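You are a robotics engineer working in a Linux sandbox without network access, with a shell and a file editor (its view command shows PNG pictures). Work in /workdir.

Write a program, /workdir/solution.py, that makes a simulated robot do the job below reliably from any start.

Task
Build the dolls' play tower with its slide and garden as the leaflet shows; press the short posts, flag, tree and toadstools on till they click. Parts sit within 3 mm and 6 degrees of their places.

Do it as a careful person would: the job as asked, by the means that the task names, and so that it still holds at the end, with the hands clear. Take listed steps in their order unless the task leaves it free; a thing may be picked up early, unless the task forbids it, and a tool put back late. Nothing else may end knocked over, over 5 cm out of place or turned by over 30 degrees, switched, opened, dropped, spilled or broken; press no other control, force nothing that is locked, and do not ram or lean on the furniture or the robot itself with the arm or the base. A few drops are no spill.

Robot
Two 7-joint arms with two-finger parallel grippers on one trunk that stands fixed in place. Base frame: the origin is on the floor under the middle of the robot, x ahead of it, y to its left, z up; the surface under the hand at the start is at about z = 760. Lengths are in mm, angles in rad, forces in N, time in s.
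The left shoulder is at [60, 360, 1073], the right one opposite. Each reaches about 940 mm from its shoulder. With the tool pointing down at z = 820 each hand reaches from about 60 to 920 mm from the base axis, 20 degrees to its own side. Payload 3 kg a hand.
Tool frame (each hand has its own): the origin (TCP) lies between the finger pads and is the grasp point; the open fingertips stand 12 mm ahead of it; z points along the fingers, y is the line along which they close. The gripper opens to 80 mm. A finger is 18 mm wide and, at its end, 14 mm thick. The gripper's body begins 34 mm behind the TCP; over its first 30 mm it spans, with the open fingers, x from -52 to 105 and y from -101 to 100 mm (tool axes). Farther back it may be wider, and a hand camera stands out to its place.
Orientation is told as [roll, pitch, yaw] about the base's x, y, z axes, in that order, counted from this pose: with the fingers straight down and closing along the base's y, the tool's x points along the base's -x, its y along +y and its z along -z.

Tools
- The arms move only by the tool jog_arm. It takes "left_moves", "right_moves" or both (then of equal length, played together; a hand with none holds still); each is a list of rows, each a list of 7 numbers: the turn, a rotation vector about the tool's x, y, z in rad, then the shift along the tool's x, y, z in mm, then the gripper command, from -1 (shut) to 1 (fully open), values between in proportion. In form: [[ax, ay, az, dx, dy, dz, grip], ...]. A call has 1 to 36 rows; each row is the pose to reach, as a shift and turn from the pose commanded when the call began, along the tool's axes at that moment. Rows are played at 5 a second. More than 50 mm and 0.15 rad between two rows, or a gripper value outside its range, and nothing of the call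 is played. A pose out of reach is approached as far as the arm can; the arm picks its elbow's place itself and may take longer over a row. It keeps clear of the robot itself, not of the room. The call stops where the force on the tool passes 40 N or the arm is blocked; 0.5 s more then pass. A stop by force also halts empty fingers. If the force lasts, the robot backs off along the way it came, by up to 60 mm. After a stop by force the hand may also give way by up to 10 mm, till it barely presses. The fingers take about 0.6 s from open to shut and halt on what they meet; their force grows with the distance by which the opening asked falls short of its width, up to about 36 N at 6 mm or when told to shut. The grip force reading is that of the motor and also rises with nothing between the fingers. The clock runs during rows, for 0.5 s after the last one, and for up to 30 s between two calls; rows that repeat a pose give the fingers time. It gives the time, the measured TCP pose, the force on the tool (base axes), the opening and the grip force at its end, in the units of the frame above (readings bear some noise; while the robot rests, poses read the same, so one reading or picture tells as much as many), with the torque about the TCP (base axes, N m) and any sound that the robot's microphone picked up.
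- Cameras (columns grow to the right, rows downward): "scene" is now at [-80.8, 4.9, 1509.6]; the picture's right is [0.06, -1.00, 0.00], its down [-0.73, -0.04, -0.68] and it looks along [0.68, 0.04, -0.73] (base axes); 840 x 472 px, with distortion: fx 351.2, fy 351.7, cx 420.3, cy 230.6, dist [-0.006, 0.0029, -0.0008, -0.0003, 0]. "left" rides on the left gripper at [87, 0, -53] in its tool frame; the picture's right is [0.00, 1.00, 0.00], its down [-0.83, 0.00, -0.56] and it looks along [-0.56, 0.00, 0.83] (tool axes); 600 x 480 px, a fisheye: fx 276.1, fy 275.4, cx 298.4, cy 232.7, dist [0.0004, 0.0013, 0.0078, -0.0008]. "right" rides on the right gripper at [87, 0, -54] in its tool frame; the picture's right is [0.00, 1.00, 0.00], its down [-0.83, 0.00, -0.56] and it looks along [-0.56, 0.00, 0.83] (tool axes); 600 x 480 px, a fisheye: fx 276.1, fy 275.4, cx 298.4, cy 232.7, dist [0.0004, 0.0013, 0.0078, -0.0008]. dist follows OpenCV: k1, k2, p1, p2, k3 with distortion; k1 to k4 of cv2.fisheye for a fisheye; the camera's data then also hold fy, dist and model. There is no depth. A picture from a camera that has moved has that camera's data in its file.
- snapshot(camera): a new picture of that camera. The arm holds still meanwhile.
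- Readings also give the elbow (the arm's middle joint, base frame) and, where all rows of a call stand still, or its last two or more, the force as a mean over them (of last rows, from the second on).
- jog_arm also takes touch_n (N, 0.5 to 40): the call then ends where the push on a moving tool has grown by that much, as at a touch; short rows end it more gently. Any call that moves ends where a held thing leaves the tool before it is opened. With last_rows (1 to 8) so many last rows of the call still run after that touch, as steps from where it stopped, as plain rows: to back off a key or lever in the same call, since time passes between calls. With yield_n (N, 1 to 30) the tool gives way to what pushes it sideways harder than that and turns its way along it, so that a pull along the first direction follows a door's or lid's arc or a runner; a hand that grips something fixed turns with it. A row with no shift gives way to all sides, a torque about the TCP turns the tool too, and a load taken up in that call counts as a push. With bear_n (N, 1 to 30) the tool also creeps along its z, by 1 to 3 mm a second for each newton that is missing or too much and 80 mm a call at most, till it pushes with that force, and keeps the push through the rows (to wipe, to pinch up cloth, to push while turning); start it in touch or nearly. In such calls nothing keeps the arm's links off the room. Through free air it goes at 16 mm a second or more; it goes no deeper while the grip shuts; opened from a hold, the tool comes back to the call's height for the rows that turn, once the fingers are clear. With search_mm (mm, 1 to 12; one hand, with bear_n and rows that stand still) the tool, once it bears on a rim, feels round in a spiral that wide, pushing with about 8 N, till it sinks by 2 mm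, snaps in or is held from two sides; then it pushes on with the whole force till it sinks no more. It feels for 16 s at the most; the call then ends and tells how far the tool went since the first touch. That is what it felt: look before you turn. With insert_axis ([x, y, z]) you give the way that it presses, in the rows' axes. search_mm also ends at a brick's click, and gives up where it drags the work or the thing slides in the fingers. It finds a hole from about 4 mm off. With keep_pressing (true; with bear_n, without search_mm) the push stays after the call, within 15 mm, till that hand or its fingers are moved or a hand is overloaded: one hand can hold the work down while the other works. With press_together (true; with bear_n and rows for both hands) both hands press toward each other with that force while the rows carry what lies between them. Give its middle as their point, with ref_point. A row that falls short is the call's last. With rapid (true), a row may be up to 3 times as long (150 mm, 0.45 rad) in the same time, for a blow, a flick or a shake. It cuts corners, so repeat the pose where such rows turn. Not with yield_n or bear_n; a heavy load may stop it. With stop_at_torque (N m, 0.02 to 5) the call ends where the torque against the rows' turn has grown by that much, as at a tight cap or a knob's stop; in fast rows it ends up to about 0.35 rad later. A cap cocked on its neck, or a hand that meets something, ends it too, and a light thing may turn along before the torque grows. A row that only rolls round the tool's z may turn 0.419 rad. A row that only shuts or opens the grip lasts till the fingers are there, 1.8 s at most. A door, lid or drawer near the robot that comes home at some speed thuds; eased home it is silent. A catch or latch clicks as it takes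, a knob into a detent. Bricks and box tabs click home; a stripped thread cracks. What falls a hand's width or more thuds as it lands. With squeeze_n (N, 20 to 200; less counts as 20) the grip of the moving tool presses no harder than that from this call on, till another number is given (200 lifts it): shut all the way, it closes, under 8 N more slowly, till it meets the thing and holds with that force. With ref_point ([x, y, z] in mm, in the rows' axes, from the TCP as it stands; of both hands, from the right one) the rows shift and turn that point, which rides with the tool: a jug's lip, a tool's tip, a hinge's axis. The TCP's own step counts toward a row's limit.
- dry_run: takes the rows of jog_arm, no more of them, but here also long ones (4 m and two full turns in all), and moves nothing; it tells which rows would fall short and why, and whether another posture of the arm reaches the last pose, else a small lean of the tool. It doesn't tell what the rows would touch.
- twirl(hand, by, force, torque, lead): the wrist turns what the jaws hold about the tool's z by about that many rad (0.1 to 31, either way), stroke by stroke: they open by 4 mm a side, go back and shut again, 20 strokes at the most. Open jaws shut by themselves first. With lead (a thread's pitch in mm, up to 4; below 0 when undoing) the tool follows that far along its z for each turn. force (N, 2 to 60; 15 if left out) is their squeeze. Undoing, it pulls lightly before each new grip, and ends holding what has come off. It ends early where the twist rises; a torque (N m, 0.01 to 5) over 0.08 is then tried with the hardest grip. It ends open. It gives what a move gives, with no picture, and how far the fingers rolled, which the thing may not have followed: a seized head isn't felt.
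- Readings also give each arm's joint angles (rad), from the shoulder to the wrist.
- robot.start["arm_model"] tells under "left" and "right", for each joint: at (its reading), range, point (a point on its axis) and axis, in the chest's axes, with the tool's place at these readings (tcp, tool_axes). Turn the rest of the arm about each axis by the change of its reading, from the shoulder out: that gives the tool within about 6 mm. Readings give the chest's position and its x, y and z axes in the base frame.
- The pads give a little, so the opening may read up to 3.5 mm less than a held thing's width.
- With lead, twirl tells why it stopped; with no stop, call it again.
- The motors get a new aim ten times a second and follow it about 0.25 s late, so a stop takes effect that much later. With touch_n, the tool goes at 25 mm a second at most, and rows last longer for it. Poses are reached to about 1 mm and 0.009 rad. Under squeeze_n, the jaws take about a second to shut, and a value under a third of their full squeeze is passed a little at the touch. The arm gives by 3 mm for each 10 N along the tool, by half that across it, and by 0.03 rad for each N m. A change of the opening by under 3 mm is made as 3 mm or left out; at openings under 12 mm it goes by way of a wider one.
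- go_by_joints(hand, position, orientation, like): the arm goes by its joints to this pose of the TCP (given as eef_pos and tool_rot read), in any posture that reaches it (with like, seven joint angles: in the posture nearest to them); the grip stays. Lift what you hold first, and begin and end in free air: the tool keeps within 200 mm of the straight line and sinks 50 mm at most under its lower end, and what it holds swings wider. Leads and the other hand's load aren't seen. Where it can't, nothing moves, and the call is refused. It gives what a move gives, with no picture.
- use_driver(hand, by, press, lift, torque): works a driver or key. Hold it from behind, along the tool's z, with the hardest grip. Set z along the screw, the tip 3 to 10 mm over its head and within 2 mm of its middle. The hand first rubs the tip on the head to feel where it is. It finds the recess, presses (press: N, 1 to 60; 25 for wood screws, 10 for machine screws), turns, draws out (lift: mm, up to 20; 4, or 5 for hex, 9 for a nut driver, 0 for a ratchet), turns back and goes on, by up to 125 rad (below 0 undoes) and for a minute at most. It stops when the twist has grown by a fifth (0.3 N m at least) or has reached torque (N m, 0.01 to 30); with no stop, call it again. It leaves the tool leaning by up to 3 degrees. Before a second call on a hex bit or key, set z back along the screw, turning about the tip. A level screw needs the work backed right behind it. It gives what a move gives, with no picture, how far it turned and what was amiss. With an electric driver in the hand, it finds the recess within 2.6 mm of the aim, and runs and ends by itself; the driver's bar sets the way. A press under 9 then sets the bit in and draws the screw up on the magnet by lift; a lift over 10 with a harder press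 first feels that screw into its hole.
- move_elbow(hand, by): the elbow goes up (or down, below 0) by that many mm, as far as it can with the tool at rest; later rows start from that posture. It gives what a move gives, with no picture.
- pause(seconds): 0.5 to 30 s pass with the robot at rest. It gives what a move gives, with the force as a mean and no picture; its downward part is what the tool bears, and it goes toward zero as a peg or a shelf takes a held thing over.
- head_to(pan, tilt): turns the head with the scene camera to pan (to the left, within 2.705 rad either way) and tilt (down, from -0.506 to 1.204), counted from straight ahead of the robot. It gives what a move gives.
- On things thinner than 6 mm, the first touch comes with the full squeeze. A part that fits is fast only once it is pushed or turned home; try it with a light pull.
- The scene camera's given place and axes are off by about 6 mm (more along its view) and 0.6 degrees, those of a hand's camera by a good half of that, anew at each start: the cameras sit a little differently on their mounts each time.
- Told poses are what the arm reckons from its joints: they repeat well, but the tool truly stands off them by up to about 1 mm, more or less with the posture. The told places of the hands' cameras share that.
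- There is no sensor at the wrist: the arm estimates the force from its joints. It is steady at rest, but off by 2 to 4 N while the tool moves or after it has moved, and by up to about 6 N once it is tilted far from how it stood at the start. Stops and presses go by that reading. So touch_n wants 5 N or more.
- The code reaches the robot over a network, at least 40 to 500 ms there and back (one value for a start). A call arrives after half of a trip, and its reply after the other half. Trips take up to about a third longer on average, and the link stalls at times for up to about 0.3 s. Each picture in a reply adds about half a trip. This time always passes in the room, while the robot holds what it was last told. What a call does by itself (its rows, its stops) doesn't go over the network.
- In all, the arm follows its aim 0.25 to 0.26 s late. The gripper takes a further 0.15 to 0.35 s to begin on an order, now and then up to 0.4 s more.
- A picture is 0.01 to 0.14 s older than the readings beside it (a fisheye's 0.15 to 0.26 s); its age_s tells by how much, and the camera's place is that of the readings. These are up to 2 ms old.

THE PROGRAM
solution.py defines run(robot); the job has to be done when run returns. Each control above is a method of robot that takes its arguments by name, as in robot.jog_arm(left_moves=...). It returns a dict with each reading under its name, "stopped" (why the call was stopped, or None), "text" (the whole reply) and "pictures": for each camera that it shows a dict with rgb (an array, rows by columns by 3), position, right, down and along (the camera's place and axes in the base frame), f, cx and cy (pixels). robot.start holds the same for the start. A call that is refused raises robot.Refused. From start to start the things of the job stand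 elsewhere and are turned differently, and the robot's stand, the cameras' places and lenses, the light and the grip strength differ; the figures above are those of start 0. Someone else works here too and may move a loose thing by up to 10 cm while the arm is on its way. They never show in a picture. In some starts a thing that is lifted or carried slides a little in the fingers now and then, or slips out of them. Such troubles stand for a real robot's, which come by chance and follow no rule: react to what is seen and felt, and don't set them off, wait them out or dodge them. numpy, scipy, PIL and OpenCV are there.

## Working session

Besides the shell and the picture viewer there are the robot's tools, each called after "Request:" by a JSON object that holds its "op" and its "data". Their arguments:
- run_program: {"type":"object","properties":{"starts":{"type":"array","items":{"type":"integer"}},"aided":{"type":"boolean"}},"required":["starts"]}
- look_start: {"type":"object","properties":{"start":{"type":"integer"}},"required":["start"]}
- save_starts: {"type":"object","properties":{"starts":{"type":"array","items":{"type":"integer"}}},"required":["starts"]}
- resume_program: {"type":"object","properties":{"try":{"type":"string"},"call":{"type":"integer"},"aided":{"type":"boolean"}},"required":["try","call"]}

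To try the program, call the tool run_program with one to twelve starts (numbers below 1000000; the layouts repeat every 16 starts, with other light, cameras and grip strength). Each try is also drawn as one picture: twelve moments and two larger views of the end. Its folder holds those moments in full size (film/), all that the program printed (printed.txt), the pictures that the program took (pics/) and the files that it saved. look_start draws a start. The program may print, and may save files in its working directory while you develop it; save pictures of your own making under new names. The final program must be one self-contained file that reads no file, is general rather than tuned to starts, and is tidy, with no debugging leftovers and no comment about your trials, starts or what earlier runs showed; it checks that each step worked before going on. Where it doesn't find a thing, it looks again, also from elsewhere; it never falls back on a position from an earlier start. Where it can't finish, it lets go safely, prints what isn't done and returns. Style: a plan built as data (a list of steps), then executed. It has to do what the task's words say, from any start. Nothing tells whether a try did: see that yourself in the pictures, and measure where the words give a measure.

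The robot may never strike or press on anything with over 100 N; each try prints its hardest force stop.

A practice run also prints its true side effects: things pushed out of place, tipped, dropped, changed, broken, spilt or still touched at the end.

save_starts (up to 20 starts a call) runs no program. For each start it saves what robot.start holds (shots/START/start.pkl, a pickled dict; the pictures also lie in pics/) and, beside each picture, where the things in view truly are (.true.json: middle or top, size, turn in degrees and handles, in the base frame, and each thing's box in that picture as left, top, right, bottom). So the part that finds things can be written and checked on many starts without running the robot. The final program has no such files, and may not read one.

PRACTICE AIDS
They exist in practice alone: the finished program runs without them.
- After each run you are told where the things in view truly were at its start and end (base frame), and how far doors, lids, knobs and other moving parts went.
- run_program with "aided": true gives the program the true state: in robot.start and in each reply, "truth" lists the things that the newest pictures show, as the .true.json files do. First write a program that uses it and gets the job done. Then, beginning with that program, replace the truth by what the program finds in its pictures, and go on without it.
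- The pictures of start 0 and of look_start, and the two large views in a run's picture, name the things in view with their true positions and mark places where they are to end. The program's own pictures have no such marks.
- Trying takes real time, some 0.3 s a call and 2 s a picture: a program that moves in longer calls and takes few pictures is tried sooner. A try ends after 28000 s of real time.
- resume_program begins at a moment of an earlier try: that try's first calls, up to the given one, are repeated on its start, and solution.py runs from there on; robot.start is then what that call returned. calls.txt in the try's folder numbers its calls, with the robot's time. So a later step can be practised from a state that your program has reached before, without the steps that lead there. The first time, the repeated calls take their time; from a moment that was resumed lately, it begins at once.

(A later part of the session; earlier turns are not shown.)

View /workdir/pics/v.png

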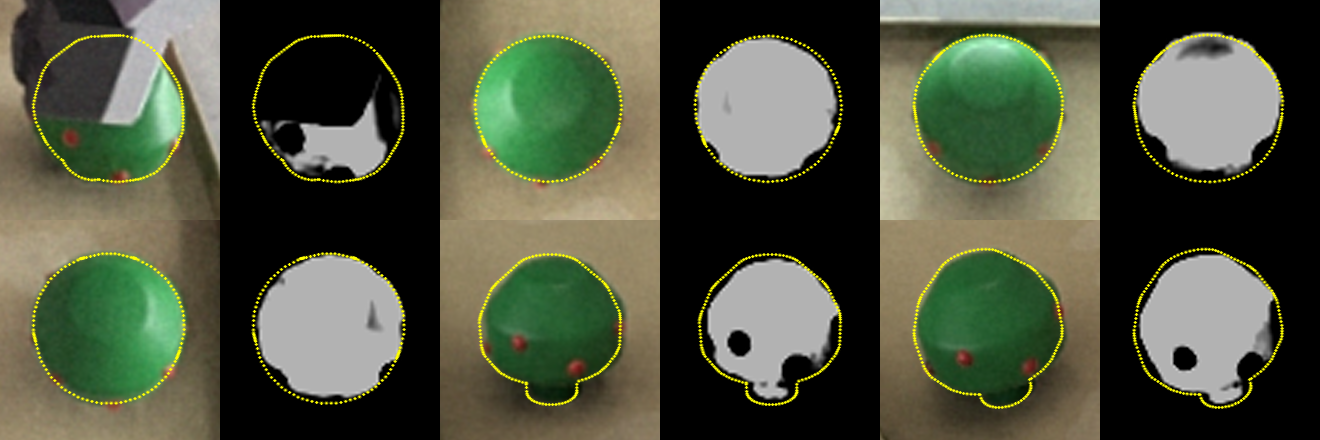

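```bash
cd /workdir; wc -l src/*.py dev/*.py; cat build.sh; cat src/a_geometry.py src/b_models.py
```

```text
   211 src/a_geometry.py
   185 src/b_models.py
   285 src/c_vision.py
   214 src/d_arm.py
   285 src/e_table.py
   222 src/f_planner.py
   175 src/g_survey.py
   305 src/h_hands.py
   158 src/i_builder.py
    25 dev/cal1.py
    27 dev/colstat.py
   115 dev/core.py
     6 dev/ed.py
    60 dev/ev.py
   101 dev/lib.py
    24 dev/r2.py
    30 dev/r3.py
    18 dev/r4.py
    13 dev/r5.py
    53 dev/rec.py
    47 dev/refine.py
    16 dev/sideview.py
    34 dev/synth.py
     6 dev/t1.py
    17 dev/t10.py
    15 dev/t11.py
    18 dev/t12.py
    15 dev/t13.py
     6 dev/t14.py
    15 dev/t15.py
    12 dev/t16.py
    11 dev/t17.py
    17 dev/t18.py
    35 dev/t19.py
    25 dev/t2.py
    10 dev/t20.py
    17 dev/t21.py
    24 dev/t22.py
    13 dev/t23.py
     9 dev/t3.py
    19 dev/t4.py
    11 dev/t5.py
     7 dev/t6.py
    15 dev/t7.py
    21 dev/t8.py
    17 dev/t9.py
    19 dev/x1.py
    21 dev/x2.py
     3 dev/x_survey.py
  3007 total
#!/bin/bash
# build.sh [extra dev files]  -> solution.py
cd /workdir; cat src/[a-z]_*.py "$@" > solution.py; python -m py_compile solution.py && wc -l solution.py
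import math
from contextlib import suppress
from dataclasses import dataclass, field, replace
from functools import cache, cached_property
from itertools import islice

import cv2
import numpy as np
from scipy import ndimage
from scipy.spatial import ConvexHull, cKDTree
from scipy.spatial.transform import Rotation

# ---------------------------------------------------------------------------
# Poses (4 x 4 matrices, mm)
# ---------------------------------------------------------------------------

UP = np.array([0.0, 0.0, 1.0])
DEG = math.pi / 180
FINGERS_DOWN = np.diag([-1.0, 1.0, -1.0, 1.0])


def shift(x=0.0, y=0.0, z=0.0):
    pose = np.eye(4)
    pose[:3, 3] = x, y, z
    return pose


def turn(x=0.0, y=0.0, z=0.0):
    """The pose that turns by a rotation vector."""
    pose = np.eye(4)
    pose[:3, :3] = cv2.Rodrigues(np.array([x, y, z], float))[0]
    return pose


def nudge(six):
    return shift(*six[:3]) @ turn(*six[3:])


def inverse(pose):
    back = np.eye(4)
    back[:3, :3] = pose[:3, :3].T
    back[:3, 3] = -pose[:3, :3].T @ pose[:3, 3]
    return back


def apply(pose, points):
    return np.asarray(points, float) @ pose[:3, :3].T + pose[:3, 3]


def rotation_vector(pose):
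    return Rotation.from_matrix(pose[:3, :3]).as_rotvec()


def unit(vectors):
    return vectors / (np.linalg.norm(vectors, axis=-1, keepdims=True) + 1e-12)


def heading(pose):
    return math.atan2(pose[1, 0], pose[0, 0])


def lean(pose):
    """The angle between a pose's z axis and the vertical."""
    return math.acos(np.clip(pose[2, 2], -1, 1))


def wrap(angle, period=2 * math.pi):
    return (angle + period / 2) % period - period / 2


def distance(a, b):
    return float(np.linalg.norm(a[:3, 3] - b[:3, 3]))


def angle_between(a, b):
    return float(np.linalg.norm(rotation_vector(inverse(a) @ b)))


def blend(a, b, share):
    """The pose that lies a share of the way from a to b."""
    pose = a @ turn(*rotation_vector(inverse(a) @ b) * share)
    pose[:3, 3] = a[:3, 3] + (b[:3, 3] - a[:3, 3]) * share
    return pose


# ---------------------------------------------------------------------------
# Shapes: unions of convex pieces
# ---------------------------------------------------------------------------

class Shape:
    """A solid that knows its outline from any eye point and what rays and points meet it."""

    def __init__(self, pieces, spacing=1.5):
        planes, self.first, samples = [], [], []
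        for piece in pieces:
            hull = ConvexHull(piece)
            self.first.append(sum(map(len, planes)))
            planes.append(np.unique(hull.equations.round(6), axis=0))
            samples.append(self._edge_samples(hull, spacing))
        self.pieces = pieces
        self.planes = np.vstack(planes).astype(np.float32)
        self.corners = np.vstack(pieces)
        samples = np.vstack(samples)
        samples = samples[self.gap(samples[:, :3]) > -0.05]
        self.points, self.tangents, self.side_a, self.side_b = np.hsplit(samples, 4)
        self.low, self.high = self.corners.min(0), self.corners.max(0)
        self.middle = (self.low + self.high) / 2
        self.radius = np.linalg.norm(self.corners - self.middle, axis=1).max()

    @staticmethod
    def _edge_samples(hull, spacing):
        face, corner = np.nonzero(hull.neighbors > np.arange(len(hull.simplices))[:, None])
        side_a = hull.equations[face, :3]
        side_b = hull.equations[hull.neighbors[face, corner], :3]
        start = hull.points[hull.simplices[face, (corner + 1) % 3]]
        run = hull.points[hull.simplices[face, (corner + 2) % 3]] - start
        count = np.ceil(np.linalg.norm(run, axis=1) / spacing).astype(int)
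        count[(side_a * side_b).sum(1) > 1 - 1e-7] = 0
        edge = np.repeat(np.arange(len(count)), count)
        rank = np.arange(len(edge)) - (np.cumsum(count) - count)[edge] + 0.5
        step = run[edge] / count[edge, None]
        return np.hstack([start[edge] + step * rank[:, None], step, side_a[edge], side_b[edge]])

    @cached_property
    def surface(self):
        """Points all over the surface, about 3 mm apart."""
        points, random = [self.corners, self.points], np.random.default_rng(0)
        for piece in self.pieces:
            faces = piece[ConvexHull(piece).simplices]
            areas = np.linalg.norm(np.cross(faces[:, 1] - faces[:, 0], faces[:, 2] - faces[:, 0]), axis=1) / 2
            faces = np.repeat(faces, (areas / 5).astype(int), axis=0)
            points.append((random.dirichlet((1, 1, 1), len(faces))[..., None] * faces).sum(1))
        points = np.vstack(points)
        points = points[np.unique((points / 3).round(), axis=0, return_index=True)[1]]
        return points[self.gap(points) > -0.05]

    def gap(self, points):
        """About how far the points are from the solid; below 0 inside."""
        heights = points.astype(np.float32) @ self.planes[:, :3].T + self.planes[:, 3]
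        return np.maximum.reduceat(heights, self.first, axis=1).min(1)

    def entry(self, eye, rays):
        """How far from the eye each ray enters the solid; infinite where it misses."""
        slope = rays.astype(np.float32) @ self.planes[:, :3].T
        slope[slope == 0] = 1e-9
        reach = -(self.planes[:, :3] @ eye.astype(np.float32) + self.planes[:, 3]) / slope
        enter = np.maximum.reduceat(np.where(slope < 0, reach, 0), self.first, axis=1)
        leave = np.minimum.reduceat(np.where(slope > 0, reach, np.inf), self.first, axis=1)
        return np.where(enter < leave, enter, np.inf).min(1)

    def outline(self, eye, most=500):
        """Points on the outline, their tangents, and the directions out of it."""
        sight = self.points - eye
        on_rim = np.flatnonzero(((sight * self.side_a).sum(1) > 0) != ((sight * self.side_b).sum(1) > 0))
        on_rim = on_rim[::len(on_rim) // (3 * most) + 1]
        rays = unit(sight[on_rim])
        outward = unit(np.cross(rays, self.tangents[on_rim]))
        outward *= np.sign((outward * (self.side_a + self.side_b)[on_rim]).sum(1))[:, None]
        free = np.isinf(self.entry(eye, rays + 0.001 * outward))
        free[free] = np.isinf(self.entry(eye, (rays + 0.008 * outward)[free]))
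        return self.points[on_rim][free], self.tangents[on_rim][free], outward[free]


def ring(radius, z, x=0.0, y=0.0, sides=24):
    angles = (np.arange(sides) + 0.5) * 2 * math.pi / sides
    return np.column_stack([x + radius * np.cos(angles), y + radius * np.sin(angles), np.full(sides, z)])


def turned(profile, x=0.0, y=0.0, sides=24):
    """A convex piece that is round about z, from (radius, z) pairs."""
    return np.vstack([ring(radius, z, x, y, sides) for radius, z in profile])


def box(xs, ys, zs):
    return np.array([[x, y, z] for x in xs for y in ys for z in zs], float)


def slab(corners, zs):
    """A convex outline in x, y, drawn out along z."""
    return np.array([[x, y, z] for x, y in corners for z in zs], float)


def panel(corners, ys):
    """A convex outline in x, z, drawn out along y."""
    return np.array([[x, y, z] for x, z in corners for y in ys], float)


def rounded(half_x, half_y, radius):
    """The outline of a rectangle with round corners."""
    arc = np.linspace(0, math.pi / 2, 6)
    return [(sx * (half_x - radius + radius * math.cos(a)), sy * (half_y - radius + radius * math.sin(a)))
            for sx in (-1, 1) for sy in (-1, 1) for a in arc]


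def rod(radius, low, high, x=0.0, y=0.0):
    return turned([(radius, low), (radius, high)], x, y)


def both_sides(corners, inner, outer):
    return [panel(corners, (inner, outer)), panel(corners, (-inner, -outer))]


def strip(upper, lower):
    """The four-cornered pieces of the band between two lines of points."""
    return [[upper[k], upper[k + 1], lower[k + 1], lower[k]] for k in range(len(upper) - 1)]


def fourfold(pieces):
    return [apply(turn(z=k * math.pi / 2), piece) for k in range(4) for piece in pieces]


# ---------------------------------------------------------------------------
# The kit (z = 0 at each part's foot)
# ---------------------------------------------------------------------------

@dataclass
class Pinch:
    """A way for the pads to hold a part."""
    point: tuple              # the middle between the pads
    width: float
    yaws: tuple = (0,)        # degrees about the part's z; at 0 the fingers close along its y
    backs: tuple = (2,)       # how far the TCP may stand back from the point, best first
    cost: float = 0.0
    cant: float = 0.0         # by how many degrees a thin wall swings into line with pads that meet it askew


@dataclass(eq=False)
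class Kind:
    """A sort of thing: its shape, its colour and how it can be held."""
    name: str
    colour: str
    pieces: list              # what shows in that colour
    folds: int                # how many turns about z leave it alike; 0 if it is round
    pinches: list = field(default_factory=list)
    body: list = None         # the pieces of the solid, where they differ from those that show
    marks: list = field(default_factory=list)     # (pieces, colour) of patches on it
    raised: float = 0.0       # how far above the tray's floor its holder keeps it
    head: tuple = None        # the height at which the fingertips can press it home, and their opening

    def __post_init__(self):
        spacing = 3 if np.ptp(np.vstack(self.pieces)) > 150 else 1.5
        self.looks = [(Shape(pieces, spacing), colour) for pieces, colour in [(self.pieces, self.colour)] + self.marks]
        self.solid = Shape(self.body or self.pieces, 3)
        count = self.folds or 24
        self.turns = [turn(z=2 * math.pi * k / count) for k in range(count)]
        foot = self.solid.corners[self.solid.corners[:, 2] < 0.5]
        self.stands = np.ptp(foot[:, :2], axis=0).min() > 12

    @cached_property
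    def rests(self):
        """The poses in which it can lie on a level floor."""
        corners, found, faces = self.solid.corners, [], []
        for face in ConvexHull(corners).equations[:, :3]:
            if any(apply(alike, face) @ known > 0.99 for known in faces for alike in self.turns):
                continue
            pose = np.eye(4)
            pose[:3, :3] = Rotation.align_vectors([-UP], [face])[0].as_matrix()
            pose[2, 3] = -apply(pose, corners)[:, 2].min()
            points, (x, y, height) = apply(pose, corners), apply(pose, self.solid.surface.mean(0))
            foot = ConvexHull(points[points[:, 2] < 0.3, :2], qhull_options="QJ")
            if (foot.equations @ [x, y, 1]).max() < -0.1 * height:
                faces.append(face)
                found.append(pose)
        return found


TOWER = shift(-38, 22)
CORNERS = [(-40, -40), (-40, 40), (40, -40), (40, 40)]
POST_SOCKETS = [(TOWER[0, 3] + x, TOWER[1, 3] + y) for x, y in CORNERS]
TREE_SOCKET = (92, -52)
TOADSTOOL_PINS = [(-84, -60), (-24, -60)]
STONES = [(14, -66), (33, -54), (52, -42)]
TRAY_FLOOR, PLATE_TOP, HOLDER_DEPTH = 4.0, 8.0, 11.0

TRAY = Kind("tray", "sand", [box((-182, 182), (-90, 90), (0, 13))], 2)
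TRAY_RIM = Shape([box((-182, 182), (side * 86, side * 90), (12, 13)) for side in (-1, 1)]
                 + [box((side * 178, side * 182), (-90, 90), (12, 13)) for side in (-1, 1)], 3)

LAWN = np.vstack([slab(rounded(130, 85, 14), (0, 7)), slab(rounded(129, 84, 13), (8,))])
PLATE = Kind(
    "plate", "lawn", [LAWN], 1,
    body=([LAWN] + [rod(9.5, 8, 20, *at) for at in POST_SOCKETS + [TREE_SOCKET]] + [rod(3.8, 8, 17.5, *at) for at in TOADSTOOL_PINS]
          + [apply(TOWER, wall) for wall in fourfold([box((23, 25.5), (-25.5, 25.5), (8, 13))])]),
    marks=[([apply(shift(*at) @ turn(z=0.5), rod(1, 8.07, 8.1) * [8, 6, 1]) for at in STONES], "sand")])
PLATE_HOLES = Shape([rod(5.3, 19.2, 19.23, *at) for at in POST_SOCKETS + [TREE_SOCKET]])

SANDPIT = Kind(
    "sandpit", "blue", [box((-22, 22), (-22, 22), (0, 18))], 4,
    [Pinch((x, 0, 13), 44, backs=(7, 9, 10.5), cost=abs(x) / 8) for x in (0, -8, 8)])

SHORT_POST = Kind(
    "short post", "purple",
    [turned([(3.7, 0), (4.9, 1.3), (4.9, 11.3)]), rod(8, 11.3, 37), rod(7.6, 37, 57), turned([(4.7, 57), (4.7, 78.3), (3.5, 79.5)])],
    0, [Pinch((0, 0, 50), 15.2, backs=(4, 8, 10.5))], raised=1, head=(79.5, 0))

TALL_POST = Kind(
    "tall post", "magenta", [rod(8.5, 0, 17), rod(7.5, 17, 81.5), turned([(4.5, 81.5), (4.5, 88.2), (3.4, 89.4)])],
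    0, [Pinch((0, 0, 62), 15, backs=(3, 10.5)), Pinch((0, 0, 70), 15, backs=(3,), cost=0.3)])

DECK = Kind(
    "deck", "yellow",
    fourfold([slab([(max(x, 46.5), y) for x, y in rounded(52, 52, 6) if x > 0], (0, 8.5)), box((16, 39.5), (-35, 35), (0, 8.5)),
              box((39.5, 46.5), (15.5, 34.2), (0, 8.5)), box((39.5, 46.5), (-34.2, -15.5), (0, 8.5))]),
    4, [Pinch((0, 34, 4), 36, yaws=(0, 180), backs=(7, 9.5))], raised=8)

RAILING = Kind(
    "railing", "white",
    [box((-13.5, 13.5), (-2.8, 2.8), (0, 8)), box((-28, 28), (-2.9, 2.9), (8, 15)), box((-28, 28), (-2.9, 2.9), (29.5, 35))]
    + [panel([(x - 4.5, 15), (x + 4.5, 15), (x + 4.5, 38.5), (x + 2.2, 42.5), (x - 2.2, 42.5), (x - 4.5, 38.5)], (-2.8, 2.8))
       for x in (-23.5, -7.9, 7.9, 23.5)],
    2, [Pinch((x, 0, 33), 6, backs=(3, 8, 11), cost=abs(x) / 20, cant=8) for x in (0, -21, 21)]
    + [Pinch((0, 0, 32), 56, yaws=(90,), backs=(4, 12), cost=8)], raised=1)

ROOF = Kind(
    "roof", "teal",
    [np.vstack([box((-56, 56), (-56, 56), (9, 12.5)), box((-10.5, 10.5), (-10.5, 10.5), (37.5,))]), rod(9.8, 37.5, 51.2),
     turned([(3.8, 51.2), (3.8, 58.5), (2.9, 59.5)])] + [rod(10.2, 0, 9, *at) for at in CORNERS],
    4, [Pinch((0, 0, 45), 20, yaws=range(0, 90, 15), backs=(7.5, 10))])

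TRUNK = Kind(
    "trunk", "brown",
    [turned([(3.7, 0), (5, 1.3), (5, 11.2)]), turned([(9.5, 11.2), (7.5, 17.5)]), turned([(7.5, 17.5), (7, 51)]),
     turned([(7, 51), (7.6, 57)]), turned([(3.9, 57), (3.9, 64.7), (3, 65.7)])],
    0, [Pinch((0, 0, 42), 15, backs=(3, 10.5))], raised=1, head=(65.7, 0))

CROWN = Kind(
    "crown", "leaf", [turned([(12, 10), (20, 14.5), (22.8, 19), (22.9, 28.5), (19, 37.3), (10, 46.2)]), rod(8.6, 0, 10)],
    0, [Pinch((0, 0, 24), 45.5, backs=(3, 7))], head=(46.2, 0))

CAP = turned([(14.9, 15.2), (14.9, 22), (11.2, 26), (6.5, 29.3)])
TOADSTOOL = Kind(
    "toadstool", "red", [CAP], 0, [Pinch((0, 0, 19), 29.5, backs=(3, 7))], body=[CAP, rod(8.5, 0, 15.2)], head=(29.3, 0))

FLAG = Kind(
    "flag", "red", [turned([(7.7, 0), (7.7, 15), (2, 17)]), rod(1.8, 17, 41), panel([(0, 27), (22.5, 33), (0, 39)], (-0.7, 0.7))],
    1, [Pinch((0, 0, 9), 15.4, yaws=(0, 180), backs=(6, 8, 10.5))]
    + [Pinch((0, 0, 9), 15.4, yaws=(by, -by, 180 + by, 180 - by), backs=(6, 8), cost=by / 40) for by in (15, 30)],
    head=(17, 7))

LADDER = Kind(
    "ladder", "teal",
    both_sides([(-23.6, 0), (11, 0), (11, 78.5), (1, 78.5), (-23.6, 8)], 21.3, 24)
    + [box((x, x + 11), (-22, 22), (z - 1.25, z + 1.25)) for x, z in ((-18.6, 16.4), (-12.7, 32.9), (-7, 49.4))]
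    + [box((8.5, 27.3), (-24, 24), (65.8, 68.2)), box((20.4, 25), (-14, 14), (58.5, 65.8))],
    1, [Pinch((-2, 0, 58), 48, yaws=(0, 180), backs=(3, 8)), Pinch((-5, 0, 48), 48, yaws=(0, 180), backs=(3, 8), cost=0.5)])
LADDER_TAB = 22.7

SLIDE_WALL = [(-46.6, 78.7), (-35, 74.5), (-24, 66.7), (-8, 51.7), (0, 43.9), (10, 34.8), (20, 27.3), (30, 21.5), (45, 16.5), (63, 13.5)]
SLIDE_BED = [(-46.6, 65.3), (-35, 61.1), (-24, 53.7), (-8, 39.1), (0, 31), (10, 21.7), (20, 13.7), (30, 8), (45, 2.5), (63, 0)]
SLIDE = Kind(
    "slide", "pink",
    [piece for part in strip(SLIDE_WALL, SLIDE_BED) for piece in both_sides(part, 22.5, 25)]
    + [panel(part, (-22.5, 22.5)) for part in strip([(x, z + 2.8) for x, z in SLIDE_BED], SLIDE_BED)]
    + both_sides([(-46.6, 0), (-24, 0), (-33, 34), (-46.6, 34)], 22.5, 25)
    + both_sides([(-46.6, 34), (-33, 34), (-30, 58), (-46.6, 66)], 22.5, 25)
    + [box((-63.8, -46.6), (-25, 25), (65.6, 68)), box((-61.8, -57), (-14, 14), (58, 65.6))],
    1, [Pinch((-28, 0, 63), 50, yaws=(0, 180), backs=(2, 6))]
    + [Pinch((-34, y, 69), 2.5, yaws=(0, 180), backs=(9, 11), cost=3, cant=13) for y in (-23.75, 23.75)])
SLIDE_TAB = -59.4

KIT = [(ROOF, 1), (DECK, 1), (SLIDE, 1), (LADDER, 1), (CROWN, 1), (SANDPIT, 1), (SHORT_POST, 4), (TALL_POST, 4),
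       (TOADSTOOL, 2), (TRUNK, 1), (FLAG, 1), (RAILING, 2)]


# ---------------------------------------------------------------------------
# The plan: the leaflet's steps in their order
# ---------------------------------------------------------------------------

@dataclass(eq=False)
class Step:
    """One part goes to its seat, straight down."""
    name: str
    kind: Kind
    seat: np.ndarray          # in the plate's frame
    travel: float             # from where it first overlaps what takes it down to the seat
    host: Kind = None         # the parts that take it, if not the plate
    clicks: bool = False


SLOT = 43.0
PLAN = [
    Step("sandpit", SANDPIT, TOWER @ shift(z=8), 5),
    *[Step(f"short post {k + 1}", SHORT_POST, shift(*at, 8.6), 11.5, clicks=True) for k, at in enumerate(POST_SOCKETS)],
    Step("deck", DECK, TOWER @ shift(z=65.6), 22.5, SHORT_POST),
    Step("ladder", LADDER, TOWER @ shift(-SLOT - LADDER_TAB, 0, 8.2), 7.5, DECK),
    Step("slide", SLIDE, TOWER @ shift(SLOT - SLIDE_TAB, 0, 8.2), 8, DECK),
    *[Step(f"railing {k + 1}", RAILING, TOWER @ shift(0, y, 66), 8, DECK) for k, y in enumerate((-SLOT, SLOT))],
    *[Step(f"tall post {k + 1}", TALL_POST, shift(*at, 74), 14, SHORT_POST) for k, at in enumerate(POST_SOCKETS)],
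    Step("roof", ROOF, TOWER @ shift(z=155.6), 8, TALL_POST),
    Step("trunk", TRUNK, shift(*TREE_SOCKET, 8.7), 11.5, clicks=True),
    Step("flag", FLAG, TOWER @ shift(z=206.8), 8.5, ROOF, clicks=True),
    *[Step(f"toadstool {k + 1}", TOADSTOOL, shift(*at, 8), 9.5, clicks=True) for k, at in enumerate(TOADSTOOL_PINS)],
    Step("crown", CROWN, shift(*TREE_SOCKET, 65.7), 9, TRUNK, clicks=True),
]
```

```bash
cd /workdir; cat src/c_vision.py src/d_arm.py
```

```text
# ---------------------------------------------------------------------------
# Pictures and fitting outlines to them
# ---------------------------------------------------------------------------

# Hue (degrees), its tolerance and the least saturation of each colour.
HUES = {
    "red": (1, 11, 0.50), "brown": (22, 9, 0.45), "yellow": (45, 12, 0.66), "lawn": (93, 22, 0.30),
    "leaf": (131, 18, 0.33), "teal": (188, 18, 0.33), "blue": (222, 15, 0.36), "purple": (269, 20, 0.24),
    "magenta": (316, 17, 0.26), "pink": (343, 14, 0.20), "sand": (40, 22, 0.14),
}
# By about how many pixels blur may make a whole outline look larger or smaller.
EDGE_SWELL = 0.25


def ramp(values, middle, width):
    return np.clip((values - middle) / width + 0.5, 0, 1)


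def told_pose(picture):
    """The camera's pose as the robot tells it."""
    left, _, right = np.linalg.svd(np.array([picture["right"], picture["down"], picture["along"]], float).T)
    pose = shift(*picture["position"])
    pose[:3, :3] = left @ right
    return pose


class View:
    """A hand camera's picture with its lens, its pose, and how likely each pixel has a colour."""

    def __init__(self, picture, arm):
        self.arm, self.told = arm, told_pose(picture)
        self.focal = np.array([picture["f"], picture.get("fy", picture["f"])], float)
        self.centre = np.array([picture["cx"], picture["cy"]], float)
        self.dist = np.array(picture.get("dist", np.zeros(4)), float)
        rgb = np.asarray(picture["rgb"], np.float32)[..., :3] / 255
        self.size = np.array(rgb.shape[1::-1])
        gripper_white = np.median(rgb[-40:-10, 200:-200].reshape(-1, 3), axis=0) + 1e-3
        self.rgb = rgb * (gripper_white.mean() / gripper_white).astype(np.float32)
        self.hsv = cv2.cvtColor(cv2.GaussianBlur(self.rgb, (0, 0), 0.7), cv2.COLOR_RGB2HSV)
        self.maps = {}

    @property
    def pose(self):
        return self.told @ self.arm.mount

    def _bend(self, angle):
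        square = angle * angle
        k = self.dist
        return 1 + square * (k[0] + square * (k[1] + square * (k[2] + square * k[3])))

    def pixels(self, points):
        """Where points in the camera's frame show."""
        off = np.hypot(points[..., :1], points[..., 1:2]) + 1e-9
        angle = np.arctan2(off, points[..., 2:])
        return points[..., :2] / off * angle * self._bend(np.minimum(angle, 1.3)) * self.focal + self.centre

    def rays(self, pixels):
        """The directions in the camera's frame that show at these pixels."""
        flat = (pixels - self.centre) / self.focal
        bent = np.linalg.norm(flat, axis=-1, keepdims=True) + 1e-9
        angle = bent
        for _ in range(5):
            angle = bent / self._bend(angle)
        return np.concatenate([flat / bent * np.sin(angle), np.cos(angle)], -1)

    def shows(self, pixels, margin=4):
        inside = ((pixels > margin) & (pixels < self.size - 1 - margin)).all(-1)
        return inside & (np.linalg.norm((pixels - self.centre) / self.focal, axis=-1) < 1.05)

    @cached_property
    def open_part(self):
        """1 where the picture shows the room, 0 outside the lens's circle and on the hand."""
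        pixels = np.mgrid[:self.size[1]:4, :self.size[0]:4][::-1].transpose(1, 2, 0) + 1.5
        camera = inverse(self.tool) @ self.pose
        free = np.isinf(self.hand.entry(camera[:3, 3], self.rays(pixels.reshape(-1, 2)) @ camera[:3, :3].T))
        free = free.reshape(pixels.shape[:2]) & self.shows(pixels)
        return cv2.resize(free.astype(np.float32), tuple(map(int, self.size)))

    def likely(self, colour):
        if colour not in self.maps:
            hue, saturation, value = cv2.split(self.hsv)
            if colour in HUES:
                middle, tolerance, least = HUES[colour]
                chance = (ramp(-np.abs(wrap(hue - middle, 360)), -tolerance, tolerance / 2)
                          * ramp(saturation, least, 0.12) * ramp(value, 0.08, 0.06))
            elif colour == "white":
                chance = ramp(-saturation, -0.19, 0.1) * ramp(value, 0.28, 0.1)
            else:
                chance = ramp(-value / (cv2.blur(value, (41, 41)) + 1e-3), -0.55, 0.3)
            self.maps[colour] = chance.astype(np.float32)
        return self.maps[colour]


def sample(image, pixels):
    """The image's values at a two-dimensional array of pixels."""
    return cv2.remap(image, pixels.astype(np.float32), None, cv2.INTER_LINEAR)


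@dataclass
class Edges:
    """Outline points of a model and the picture's edges that were found beside them."""
    points: np.ndarray
    normals: np.ndarray
    weights: np.ndarray
    sought: float
    focal: float

    def misses(self, pose):
        """By how many pixels the points miss their edges, with the model at this pose in the camera's frame."""
        return (unit(apply(pose, self.points)) * self.normals).sum(1) * self.focal


def find_edges(view, shape, colour, pose, reach, blockers=()):
    """Seeks the rim of a colour within reach (pixels) of the outline of a shape at a pose in the camera's frame."""
    points, tangents, outward = shape.outline(inverse(pose)[:3, 3])
    seen = apply(pose, points)
    tangents, outward = tangents @ pose[:3, :3].T, outward @ pose[:3, :3].T
    depth, rays = np.linalg.norm(seen, axis=1), unit(seen)
    pixels = view.pixels(seen)
    keep = view.shows(pixels)
    for other, other_pose in blockers:
        back = inverse(other_pose)
        for side in (-0.008, 0.008):
            keep[keep] = other.entry(back[:3, 3], (rays + side * outward)[keep] @ back[:3, :3].T) > depth[keep] - 1
    if not keep.any():
        return Edges(np.zeros((0, 3)), np.zeros((0, 3)), np.zeros(0), 0.0, view.focal[0])
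    points, tangents, outward, depth, rays, pixels = (a[keep] for a in (points, tangents, outward, depth, rays, pixels))
    lengths = np.minimum(np.linalg.norm(np.cross(rays, tangents), axis=1) / depth * view.focal[0], 3)
    across = unit(view.pixels(rays + 0.002 * outward) - pixels)

    pad = 9
    offsets = np.arange(-int(2 * reach) - pad, int(2 * reach) + pad + 1) / 2
    lines = pixels[:, None] + across[:, None] * offsets[:, None]
    summed = np.cumsum(sample(view.likely(colour), lines), axis=1)
    spots = np.arange(pad, len(offsets) - pad)
    drop = (summed[:, spots - 1] - summed[:, spots - 5] - summed[:, spots + 4] + summed[:, spots]) / 4
    best = np.argmax(drop * (1 - 0.4 * (offsets[spots] / reach) ** 2), axis=1)
    row = np.arange(len(points))
    found = drop[row, best] > 0.35
    spot = spots[best]

    colours = sample(view.rgb, lines)[row[:, None], spot[:, None] + np.arange(-7, 8)]
    contrast = unit(colours[:, 2:5].mean(1) - colours[:, 10:13].mean(1))
    profile = (colours * contrast[:, None]).sum(2)
    slope = profile[:, :-4] + profile[:, 1:-3] - profile[:, 3:-1] - profile[:, 4:]
    peak = np.argmax(slope[:, 1:-1], axis=1) + 1
    before, at, after = (slope[row, peak + k] for k in (-1, 0, 1))
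    found &= (at >= before) & (at >= after) & (at > 0.02)
    fine = 0.5 * (before - after) / np.minimum(before - 2 * at + after, -1e-6)
    offset = offsets[spot] + (peak - 5 + np.clip(fine, -1, 1)) / 2

    normals = unit(np.cross(view.rays(pixels + across * offset[:, None]), tangents))
    normals *= np.sign((normals * outward).sum(1))[:, None]
    return Edges(points[found], normals[found], lengths[found], float(lengths.sum()), view.focal[0])


@dataclass
class Fit:
    values: np.ndarray
    covariance: np.ndarray
    matched: float
    sought: float

    @property
    def spread(self):
        return np.sqrt(np.diag(self.covariance))

    @property
    def share(self):
        """The part of the visible outline that lies on an edge."""
        return self.matched / max(self.sought, 1.0)


def fit(sights, poses_at, sigmas, reaches=(8, 4, 2), start=None):
    """Finds the values that lay outlines best on the pictures' edges.

    sights lists (view, shape, colour, blockers); poses_at(values) gives each sight's pose in its camera's
    frame; sigmas tell how far from 0 each value is expected.
    """
    sigmas = np.append(sigmas, EDGE_SWELL)
    values = np.zeros(len(sigmas)) if start is None else np.append(start, 0.0)
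    for reach in reaches:
        edges = [find_edges(view, shape, colour, pose, reach, blockers)
                 for (view, shape, colour, blockers), pose in zip(sights, poses_at(values[:-1]))]
        lengths = np.concatenate([e.weights for e in edges])

        def misses(at):
            return np.concatenate([e.misses(pose) for e, pose in zip(edges, poses_at(at[:-1]))]) + at[-1]

        now = misses(values)
        slopes = np.column_stack([(misses(values + 1e-5 * step) - now) / 1e-5 for step in np.eye(len(values))])
        change = np.zeros(len(values))
        for scale in np.geomspace(reach / 1.5, max(reach / 5, 0.4), 6):
            weights = 0.3 * lengths / (1 + ((now + slopes @ change) / scale) ** 2) ** 2
            stiffness = slopes.T @ (slopes * weights[:, None]) + np.diag(sigmas ** -2)
            change = -np.linalg.solve(stiffness, slopes.T @ (weights * now) + values / sigmas ** 2)
        values = values + change
    matched = lengths[np.abs(misses(values)) < 1.2].sum()
    return Fit(values[:-1], np.linalg.inv(stiffness)[:-1, :-1], matched, sum(e.sought for e in edges))


def level_grid(step):
    """Points at z = 0 all over the part of the table that the arms may reach."""
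    return np.stack(np.meshgrid(np.arange(250, 1050, step), np.arange(-700, 700, step), 0.0, indexing="ij"), -1)[:, :, 0]


def flat_guesses(views, kind, floor):
    """Lists (score, pose) where a large flat rectangle of the kind's colour may lie."""
    step, half = 5.0, kind.looks[0][0].high
    cells = level_grid(step) + UP * (floor + half[2])
    votes, voters = 0, 0.2
    for view in views:
        pixels = view.pixels(apply(inverse(view.pose), cells))
        shown = sample(view.open_part, pixels)
        votes, voters = votes + sample(view.likely(kind.colour), pixels) * shown, voters + shown
    span = np.arange(-46, 47) * step
    window = np.stack(np.meshgrid(span, span, 0.0, indexing="ij"), -1)[:, :, 0]
    yaws = np.arange(0, math.pi, 3 * DEG)
    scores = []
    for yaw in yaws:
        outside = (np.abs(apply(turn(z=-yaw), window)[..., :2]) - half[:2]).max(-1)
        within, band = outside < 0, (outside > 3) & (outside < 18)
        scores.append(cv2.filter2D(votes / voters, -1, within / within.sum() - band / band.sum(), borderType=cv2.BORDER_CONSTANT))
    best, best_yaw = np.max(scores, axis=0), yaws[np.argmax(scores, axis=0)]
    peaks = np.argwhere((best == cv2.dilate(best, np.ones((25, 25), np.uint8))) & (best > 0.15))
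    return [(float(best[i, j]), shift(*cells[i, j, :2], floor) @ turn(z=best_yaw[i, j] + flip))
            for i, j in peaks for flip in (0, math.pi)[:2 // kind.folds]]


def likely_cells(views, kind, cells, step):
    """Marks the cells of a level grid where the views show a patch of the kind's colour that is not too large."""
    radius = kind.solid.radius / step
    near, large = (np.ones((2 * int(size * radius) + 1,) * 2, np.uint8) for size in (0.45, 1.1))
    votes, voters = 0, 0
    for view in views:
        pixels = view.pixels(apply(inverse(view.pose), cells))
        shown = sample(view.open_part, pixels)
        patch = (sample(view.likely(kind.colour), pixels) * shown > 0.5).astype(np.uint8)
        votes = votes + cv2.dilate(cv2.morphologyEx(patch, cv2.MORPH_TOPHAT, large), near) * shown
        voters = voters + shown
    return votes > np.maximum(0.6 * voters, 0.5)


def outline_scores(views, kind, pose, offsets, width):
    """How well the kind's outline parts its colour from the rest, at a pose shifted by each of the offsets."""
    shape = kind.looks[0][0]
    total, weight = 0, 0.3
    for view in views:
        in_camera = inverse(view.pose) @ pose
        shifts = offsets @ view.pose[:3, :3]
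        middles = apply(in_camera, shape.middle) + shifts
        shown = sample(view.open_part, view.pixels(middles)[None])[0]
        points, _, outward = shape.outline(inverse(in_camera)[:3, 3], 30)
        if not shown.any() or not len(points):
            continue
        aside = outward * max(width, 1.5 * np.linalg.norm(middles[0]) / view.focal[0])
        pixels = view.pixels((apply(in_camera, np.vstack([points - aside, points + aside])) + shifts[:, None]).astype(np.float32))
        inner, outer = np.hsplit(sample(view.likely(kind.colour), pixels), 2)
        open_part = sample(view.open_part, pixels[:, len(points):])
        total = total + ((inner - outer) * open_part).mean(1) * shown
        weight = weight + open_part.mean(1) * shown
    return total / weight + np.zeros(len(offsets))


def guesses(views, kind, rest, floor, allowed):
    """Lists (score, pose) where the kind may lie in a resting pose; floor and allowed are functions of points."""
    middle = apply(rest, kind.looks[0][0].middle)
    step = float(np.clip(kind.solid.radius / 16, 2.5, 8))
    cells = level_grid(step)
    cells[..., 2] = floor(cells) + middle[2]
    cells = cells[likely_cells(views, kind, cells, step) & allowed(cells)]
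    folds = kind.folds if lean(rest) < 0.1 else 1
    yaws = np.arange(0, 2 * math.pi / folds, min(1.8 * step / kind.solid.radius, 0.3)) if folds else [0.0]
    tiles = np.unique(cells[:, :2] // (14 * step), axis=0, return_inverse=True)[1].ravel()
    found = []
    for tile in np.unique(tiles):
        spots = cells[tiles == tile]
        for yaw in yaws:
            pose = shift(*spots.mean(0)) @ turn(z=yaw) @ shift(*-middle) @ rest
            offsets = spots - spots.mean(0)
            scores = outline_scores(views, kind, pose, offsets, step)
            found.append((float(scores.max()), shift(*offsets[scores.argmax()]) @ pose))
    return found


# ---------------------------------------------------------------------------
# The arms
# ---------------------------------------------------------------------------

FULL_OPENING = 80.0
WRIST_BACK, WRIST_OFFSET = 207.0, 88.0
UPPER_ARM, FOREARM = 326.6, 392.8
LONGEST_STRETCH = 708.0
SPIN_RANGE = (-203 * DEG, 116 * DEG)
GIVE = 0.55                   # mm for each newton
GUARD = 9.0                   # the force at which a move near things ends
TOUCHED, OVERLOADED, LEFT_THE_TOOL = "changed by as much as was asked", "passed its limit", "left the tool"


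@cache
def hand_boxes(opening):
    """The hand as (lowest corner, highest corner) of boxes in the tool's frame, each mirrored in y; pads first."""
    inner = opening / 2
    return np.array([
        [(-9, inner, -7), (9, inner + 14, 12)],
        [(-10, inner + 1, -15), (10, inner + 19, -7)],
        [(-11, inner + 3, -34), (11, inner + 26, -15)],
        [(-22, -103, -75), (22, 103, -34)],
        [(-32, -103, -112), (32, 103, -75)],
        [(-53, -17, -85), (-20, 17, -44)],
        [(75, -15, -88), (112, 15, -46)],
        [(20, -15, -105), (100, 15, -80)],
        [(-46, -90, -160), (46, 90, -112)],
        [(-48, -48, -270), (48, 48, -160)],
    ], np.float32)


# The dark pads as they show with the fingers wide open.
OPEN_PADS = [Shape([box((-9.3, 9.9), (side * 40.55, side * 49.1), (-5.5, 8.5))]) for side in (1, -1)]


def hand_in_view(opening):
    """The fingers and the palm, which hide a part of each picture."""
    pieces = [box(*corners.T) for corners in hand_boxes(opening)[:4]]
    return Shape(pieces + [piece * [1, -1, 1] for piece in pieces[:3]], 200)


class Trouble(Exception):
    """A move or a check that did not work."""


class Changed(Trouble):
    """Something is no longer where it was."""


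class Arm:
    """One arm with its gripper and camera: what it can reach, and the calls that move it."""

    def __init__(self, robot, name):
        self.robot, self.name = robot, name
        self.side = 1 if name == "left" else -1
        self.shoulder = np.add(robot.start["chest position"], robot.start["arm_model"][name]["point"][1])
        self.clicks = 0
        self._read(robot.start)
        self.opening = FULL_OPENING
        self.camera = inverse(self.pose) @ told_pose(robot.start["pictures"][name])
        self.mount = np.eye(4)
        self.failures = []        # the tool's poses at which something did not work

    def _read(self, reply):
        self.reply = reply
        self.pose = shift(*reply[f"{self.name}_eef_pos"])
        self.pose[:3, :3] = Rotation.from_euler("xyz", reply[f"{self.name}_tool_rot"]).as_matrix() @ FINGERS_DOWN[:3, :3]
        self.width = reply[f"{self.name}_width"]
        self.force = np.array(reply[f"{self.name}_ft_force"], float)
        self.clicks += any(sound in str(reply.get("heard")) for sound in ("snap", "click"))
        if reply.get("heard"):
            trace("heard", reply["heard"])

    def _inward(self, position, axis):
        """The direction across the tool's axis in which the wrist joins the forearm."""
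        toward = self.shoulder - position + WRIST_BACK * axis
        return unit(toward - axis * (toward @ axis))

    def wrist(self, pose):
        position, axis = pose[:3, 3], pose[:3, 2]
        return position - WRIST_BACK * axis + WRIST_OFFSET * self._inward(position, axis)

    def stretch(self, pose):
        return float(np.linalg.norm(self.wrist(pose) - self.shoulder))

    def spin(self, pose):
        """About the angle of the last joint, counted alike for both arms."""
        inward = self._inward(pose[:3, 3], pose[:3, 2])
        middle = sum(SPIN_RANGE) / 2
        return wrap(self.side * math.atan2(inward @ pose[:3, 1], inward @ pose[:3, 0]) - middle) + middle

    def posed(self, position, axis, spin):
        """The tool's pose with this position, direction and angle of the last joint."""
        inward = self._inward(position, axis)
        pose = shift(*position)
        pose[:3, :3] = np.column_stack([inward, np.cross(axis, inward), axis])
        return pose @ turn(z=-self.side * spin)

    def reaches(self, pose):
        return self.stretch(pose) < LONGEST_STRETCH and SPIN_RANGE[0] < self.spin(pose) < SPIN_RANGE[1]

    def drawn_in(self, pose):
        """The pose, moved level toward the shoulder as far as is needed to reach it."""
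        offset = self.wrist(pose) - self.shoulder
        excess = np.linalg.norm(offset[:2]) - math.sqrt((LONGEST_STRETCH - 2) ** 2 - offset[2] ** 2)
        return shift(*-unit(offset[:2]) * max(excess, 0)) @ pose

    def forearm(self, pose):
        """Points along the forearm, from the wrist on, with the elbow up."""
        wrist = self.wrist(pose)
        span = np.linalg.norm(self.shoulder - wrist)
        along = (self.shoulder - wrist) / span
        cosine = min((FOREARM ** 2 + span ** 2 - UPPER_ARM ** 2) / (2 * FOREARM * span), 1)
        direction = cosine * along + 0.5 * math.sqrt(1 - cosine ** 2) * unit(UP - along * along[2])
        return wrist + np.outer([0, 70, 140, 210], direction)

    def between(self, start, goal, share):
        """The pose a share of the way from start to goal that keeps the last joint in its range."""
        spins = self.spin(start), self.spin(goal)
        if angle_between(start, goal) < 0.3 and abs(spins[1] - spins[0]) < math.pi:
            return blend(start, goal, share)
        position, axis, spin = (a + (b - a) * share for a, b in ((start[:3, 3], goal[:3, 3]), (start[:3, 2], goal[:3, 2]), spins))
        return self.posed(position, unit(axis), spin)

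    def through(self, waypoints, step, angle=0.14):
        """Poses through the waypoints, with the first of them, no farther apart than step and angle."""
        poses = waypoints[:1]
        for start, goal in zip(waypoints, waypoints[1:]):
            count, leg = math.ceil(max(distance(start, goal) / step, 1)), None
            while not leg or max(map(angle_between, leg, leg[1:])) > angle:
                leg = [self.between(start, goal, share) for share in np.linspace(0, 1, count + 1)]
                count += 1 + count // 8
            if distance(start, goal) > 0.01 or angle_between(start, goal) > 1e-4:
                poses += leg[1:]
        return poses

    def outlook(self, target, distance_off, spin, tilt):
        """The tool's pose from which the camera looks at the target, as nearly as the arm reaches."""
        toward = target - self.shoulder
        pose = turn(z=math.atan2(toward[1], toward[0]) + self.side * spin) @ turn(y=tilt) @ FINGERS_DOWN
        pose[:3, 3] = target - apply(pose @ self.camera, UP * distance_off)
        return self.drawn_in(pose)

    def _rows(self, poses):
        steps = [inverse(self.pose) @ pose for pose in poses]
        return [[*map(float, rotation_vector(step)), *map(float, step[:3, 3]), self.opening / 40 - 1] for step in steps]

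    def play(self, poses, **options):
        """Plays the poses as rows. Gives the reason if the arm stopped on the way."""
        for first in range(0, len(poses), 36):
            self._read(self.robot.jog_arm(**{f"{self.name}_moves": self._rows(poses[first:first + 36])}, **options))
            if self.reply["stopped"]:
                return self.reply["stopped"]
        return None

    def path(self, waypoints, step):
        """Rows through the waypoints, easing round each."""
        poses = []
        for start, goal in zip([self.pose] + waypoints, waypoints):
            leg = self.through([start, goal], step)[1:]
            poses += leg + leg[-1:]
        return poses + waypoints[-1:]

    def expect(self, goal):
        if distance(self.pose, goal) > 10 or angle_between(self.pose, goal) > 0.07:
            trace("short", distance(self.pose, goal), angle_between(self.pose, goal), self.reply["text"][-300:])
            raise Trouble("the arm fell short")

    def move(self, waypoints, step):
        stopped = self.play(self.path(waypoints, step))
        if stopped:
            raise Trouble(stopped)
        self.expect(waypoints[-1])

    def touch(self, poses, force):
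        """Plays the poses till the force has grown by so much. Tells whether it has."""
        stopped = self.play(poses, touch_n=force)
        if stopped and TOUCHED not in stopped and OVERLOADED not in stopped:
            raise Trouble(stopped)
        return bool(stopped)

    def ease(self, waypoints, step=20.0):
        """Moves near things, and gives up if something resists twice in the same place."""
        poses, touched = self.path(waypoints, step), []
        while self.touch(poses, GUARD):
            trace("touched", round(distance(waypoints[-1], self.pose), 1), self.force)
            if len(touched) > 2 or any(distance(place, self.pose) < 2 for place in touched):
                raise Trouble("the hand met something")
            touched.append(self.pose)
            poses = poses[min(range(len(poses)), key=lambda k: distance(poses[k], self.pose)):]
        self.expect(waypoints[-1])

    def push(self, way, force):
        """Goes slowly along a vector till the force has grown by so much. Tells whether it has."""
        return self.touch(self.path([shift(*way) @ self.pose], 1.0), force)

    def press(self, force):
        """Presses down from a touch, a little toward the shoulder, since the arm gives way outward under load."""
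        inward = unit((self.shoulder - self.pose[:3, 3]) * [1, 1, 0])
        missing = max(force - max(self.force[2], 0), 5)
        self.push((0.15 * inward - UP) * (GIVE * missing + 3), missing)

    def grip(self, opening):
        self.opening = float(np.clip(opening, 0, FULL_OPENING))
        self.play([self.pose] * 2)

    def look(self):
        view = View(self.robot.snapshot(camera=self.name)["pictures"][self.name], self)
        self.pose = view.tool = view.told @ inverse(self.camera)
        view.hand = hand_in_view(self.width)
        return view
```

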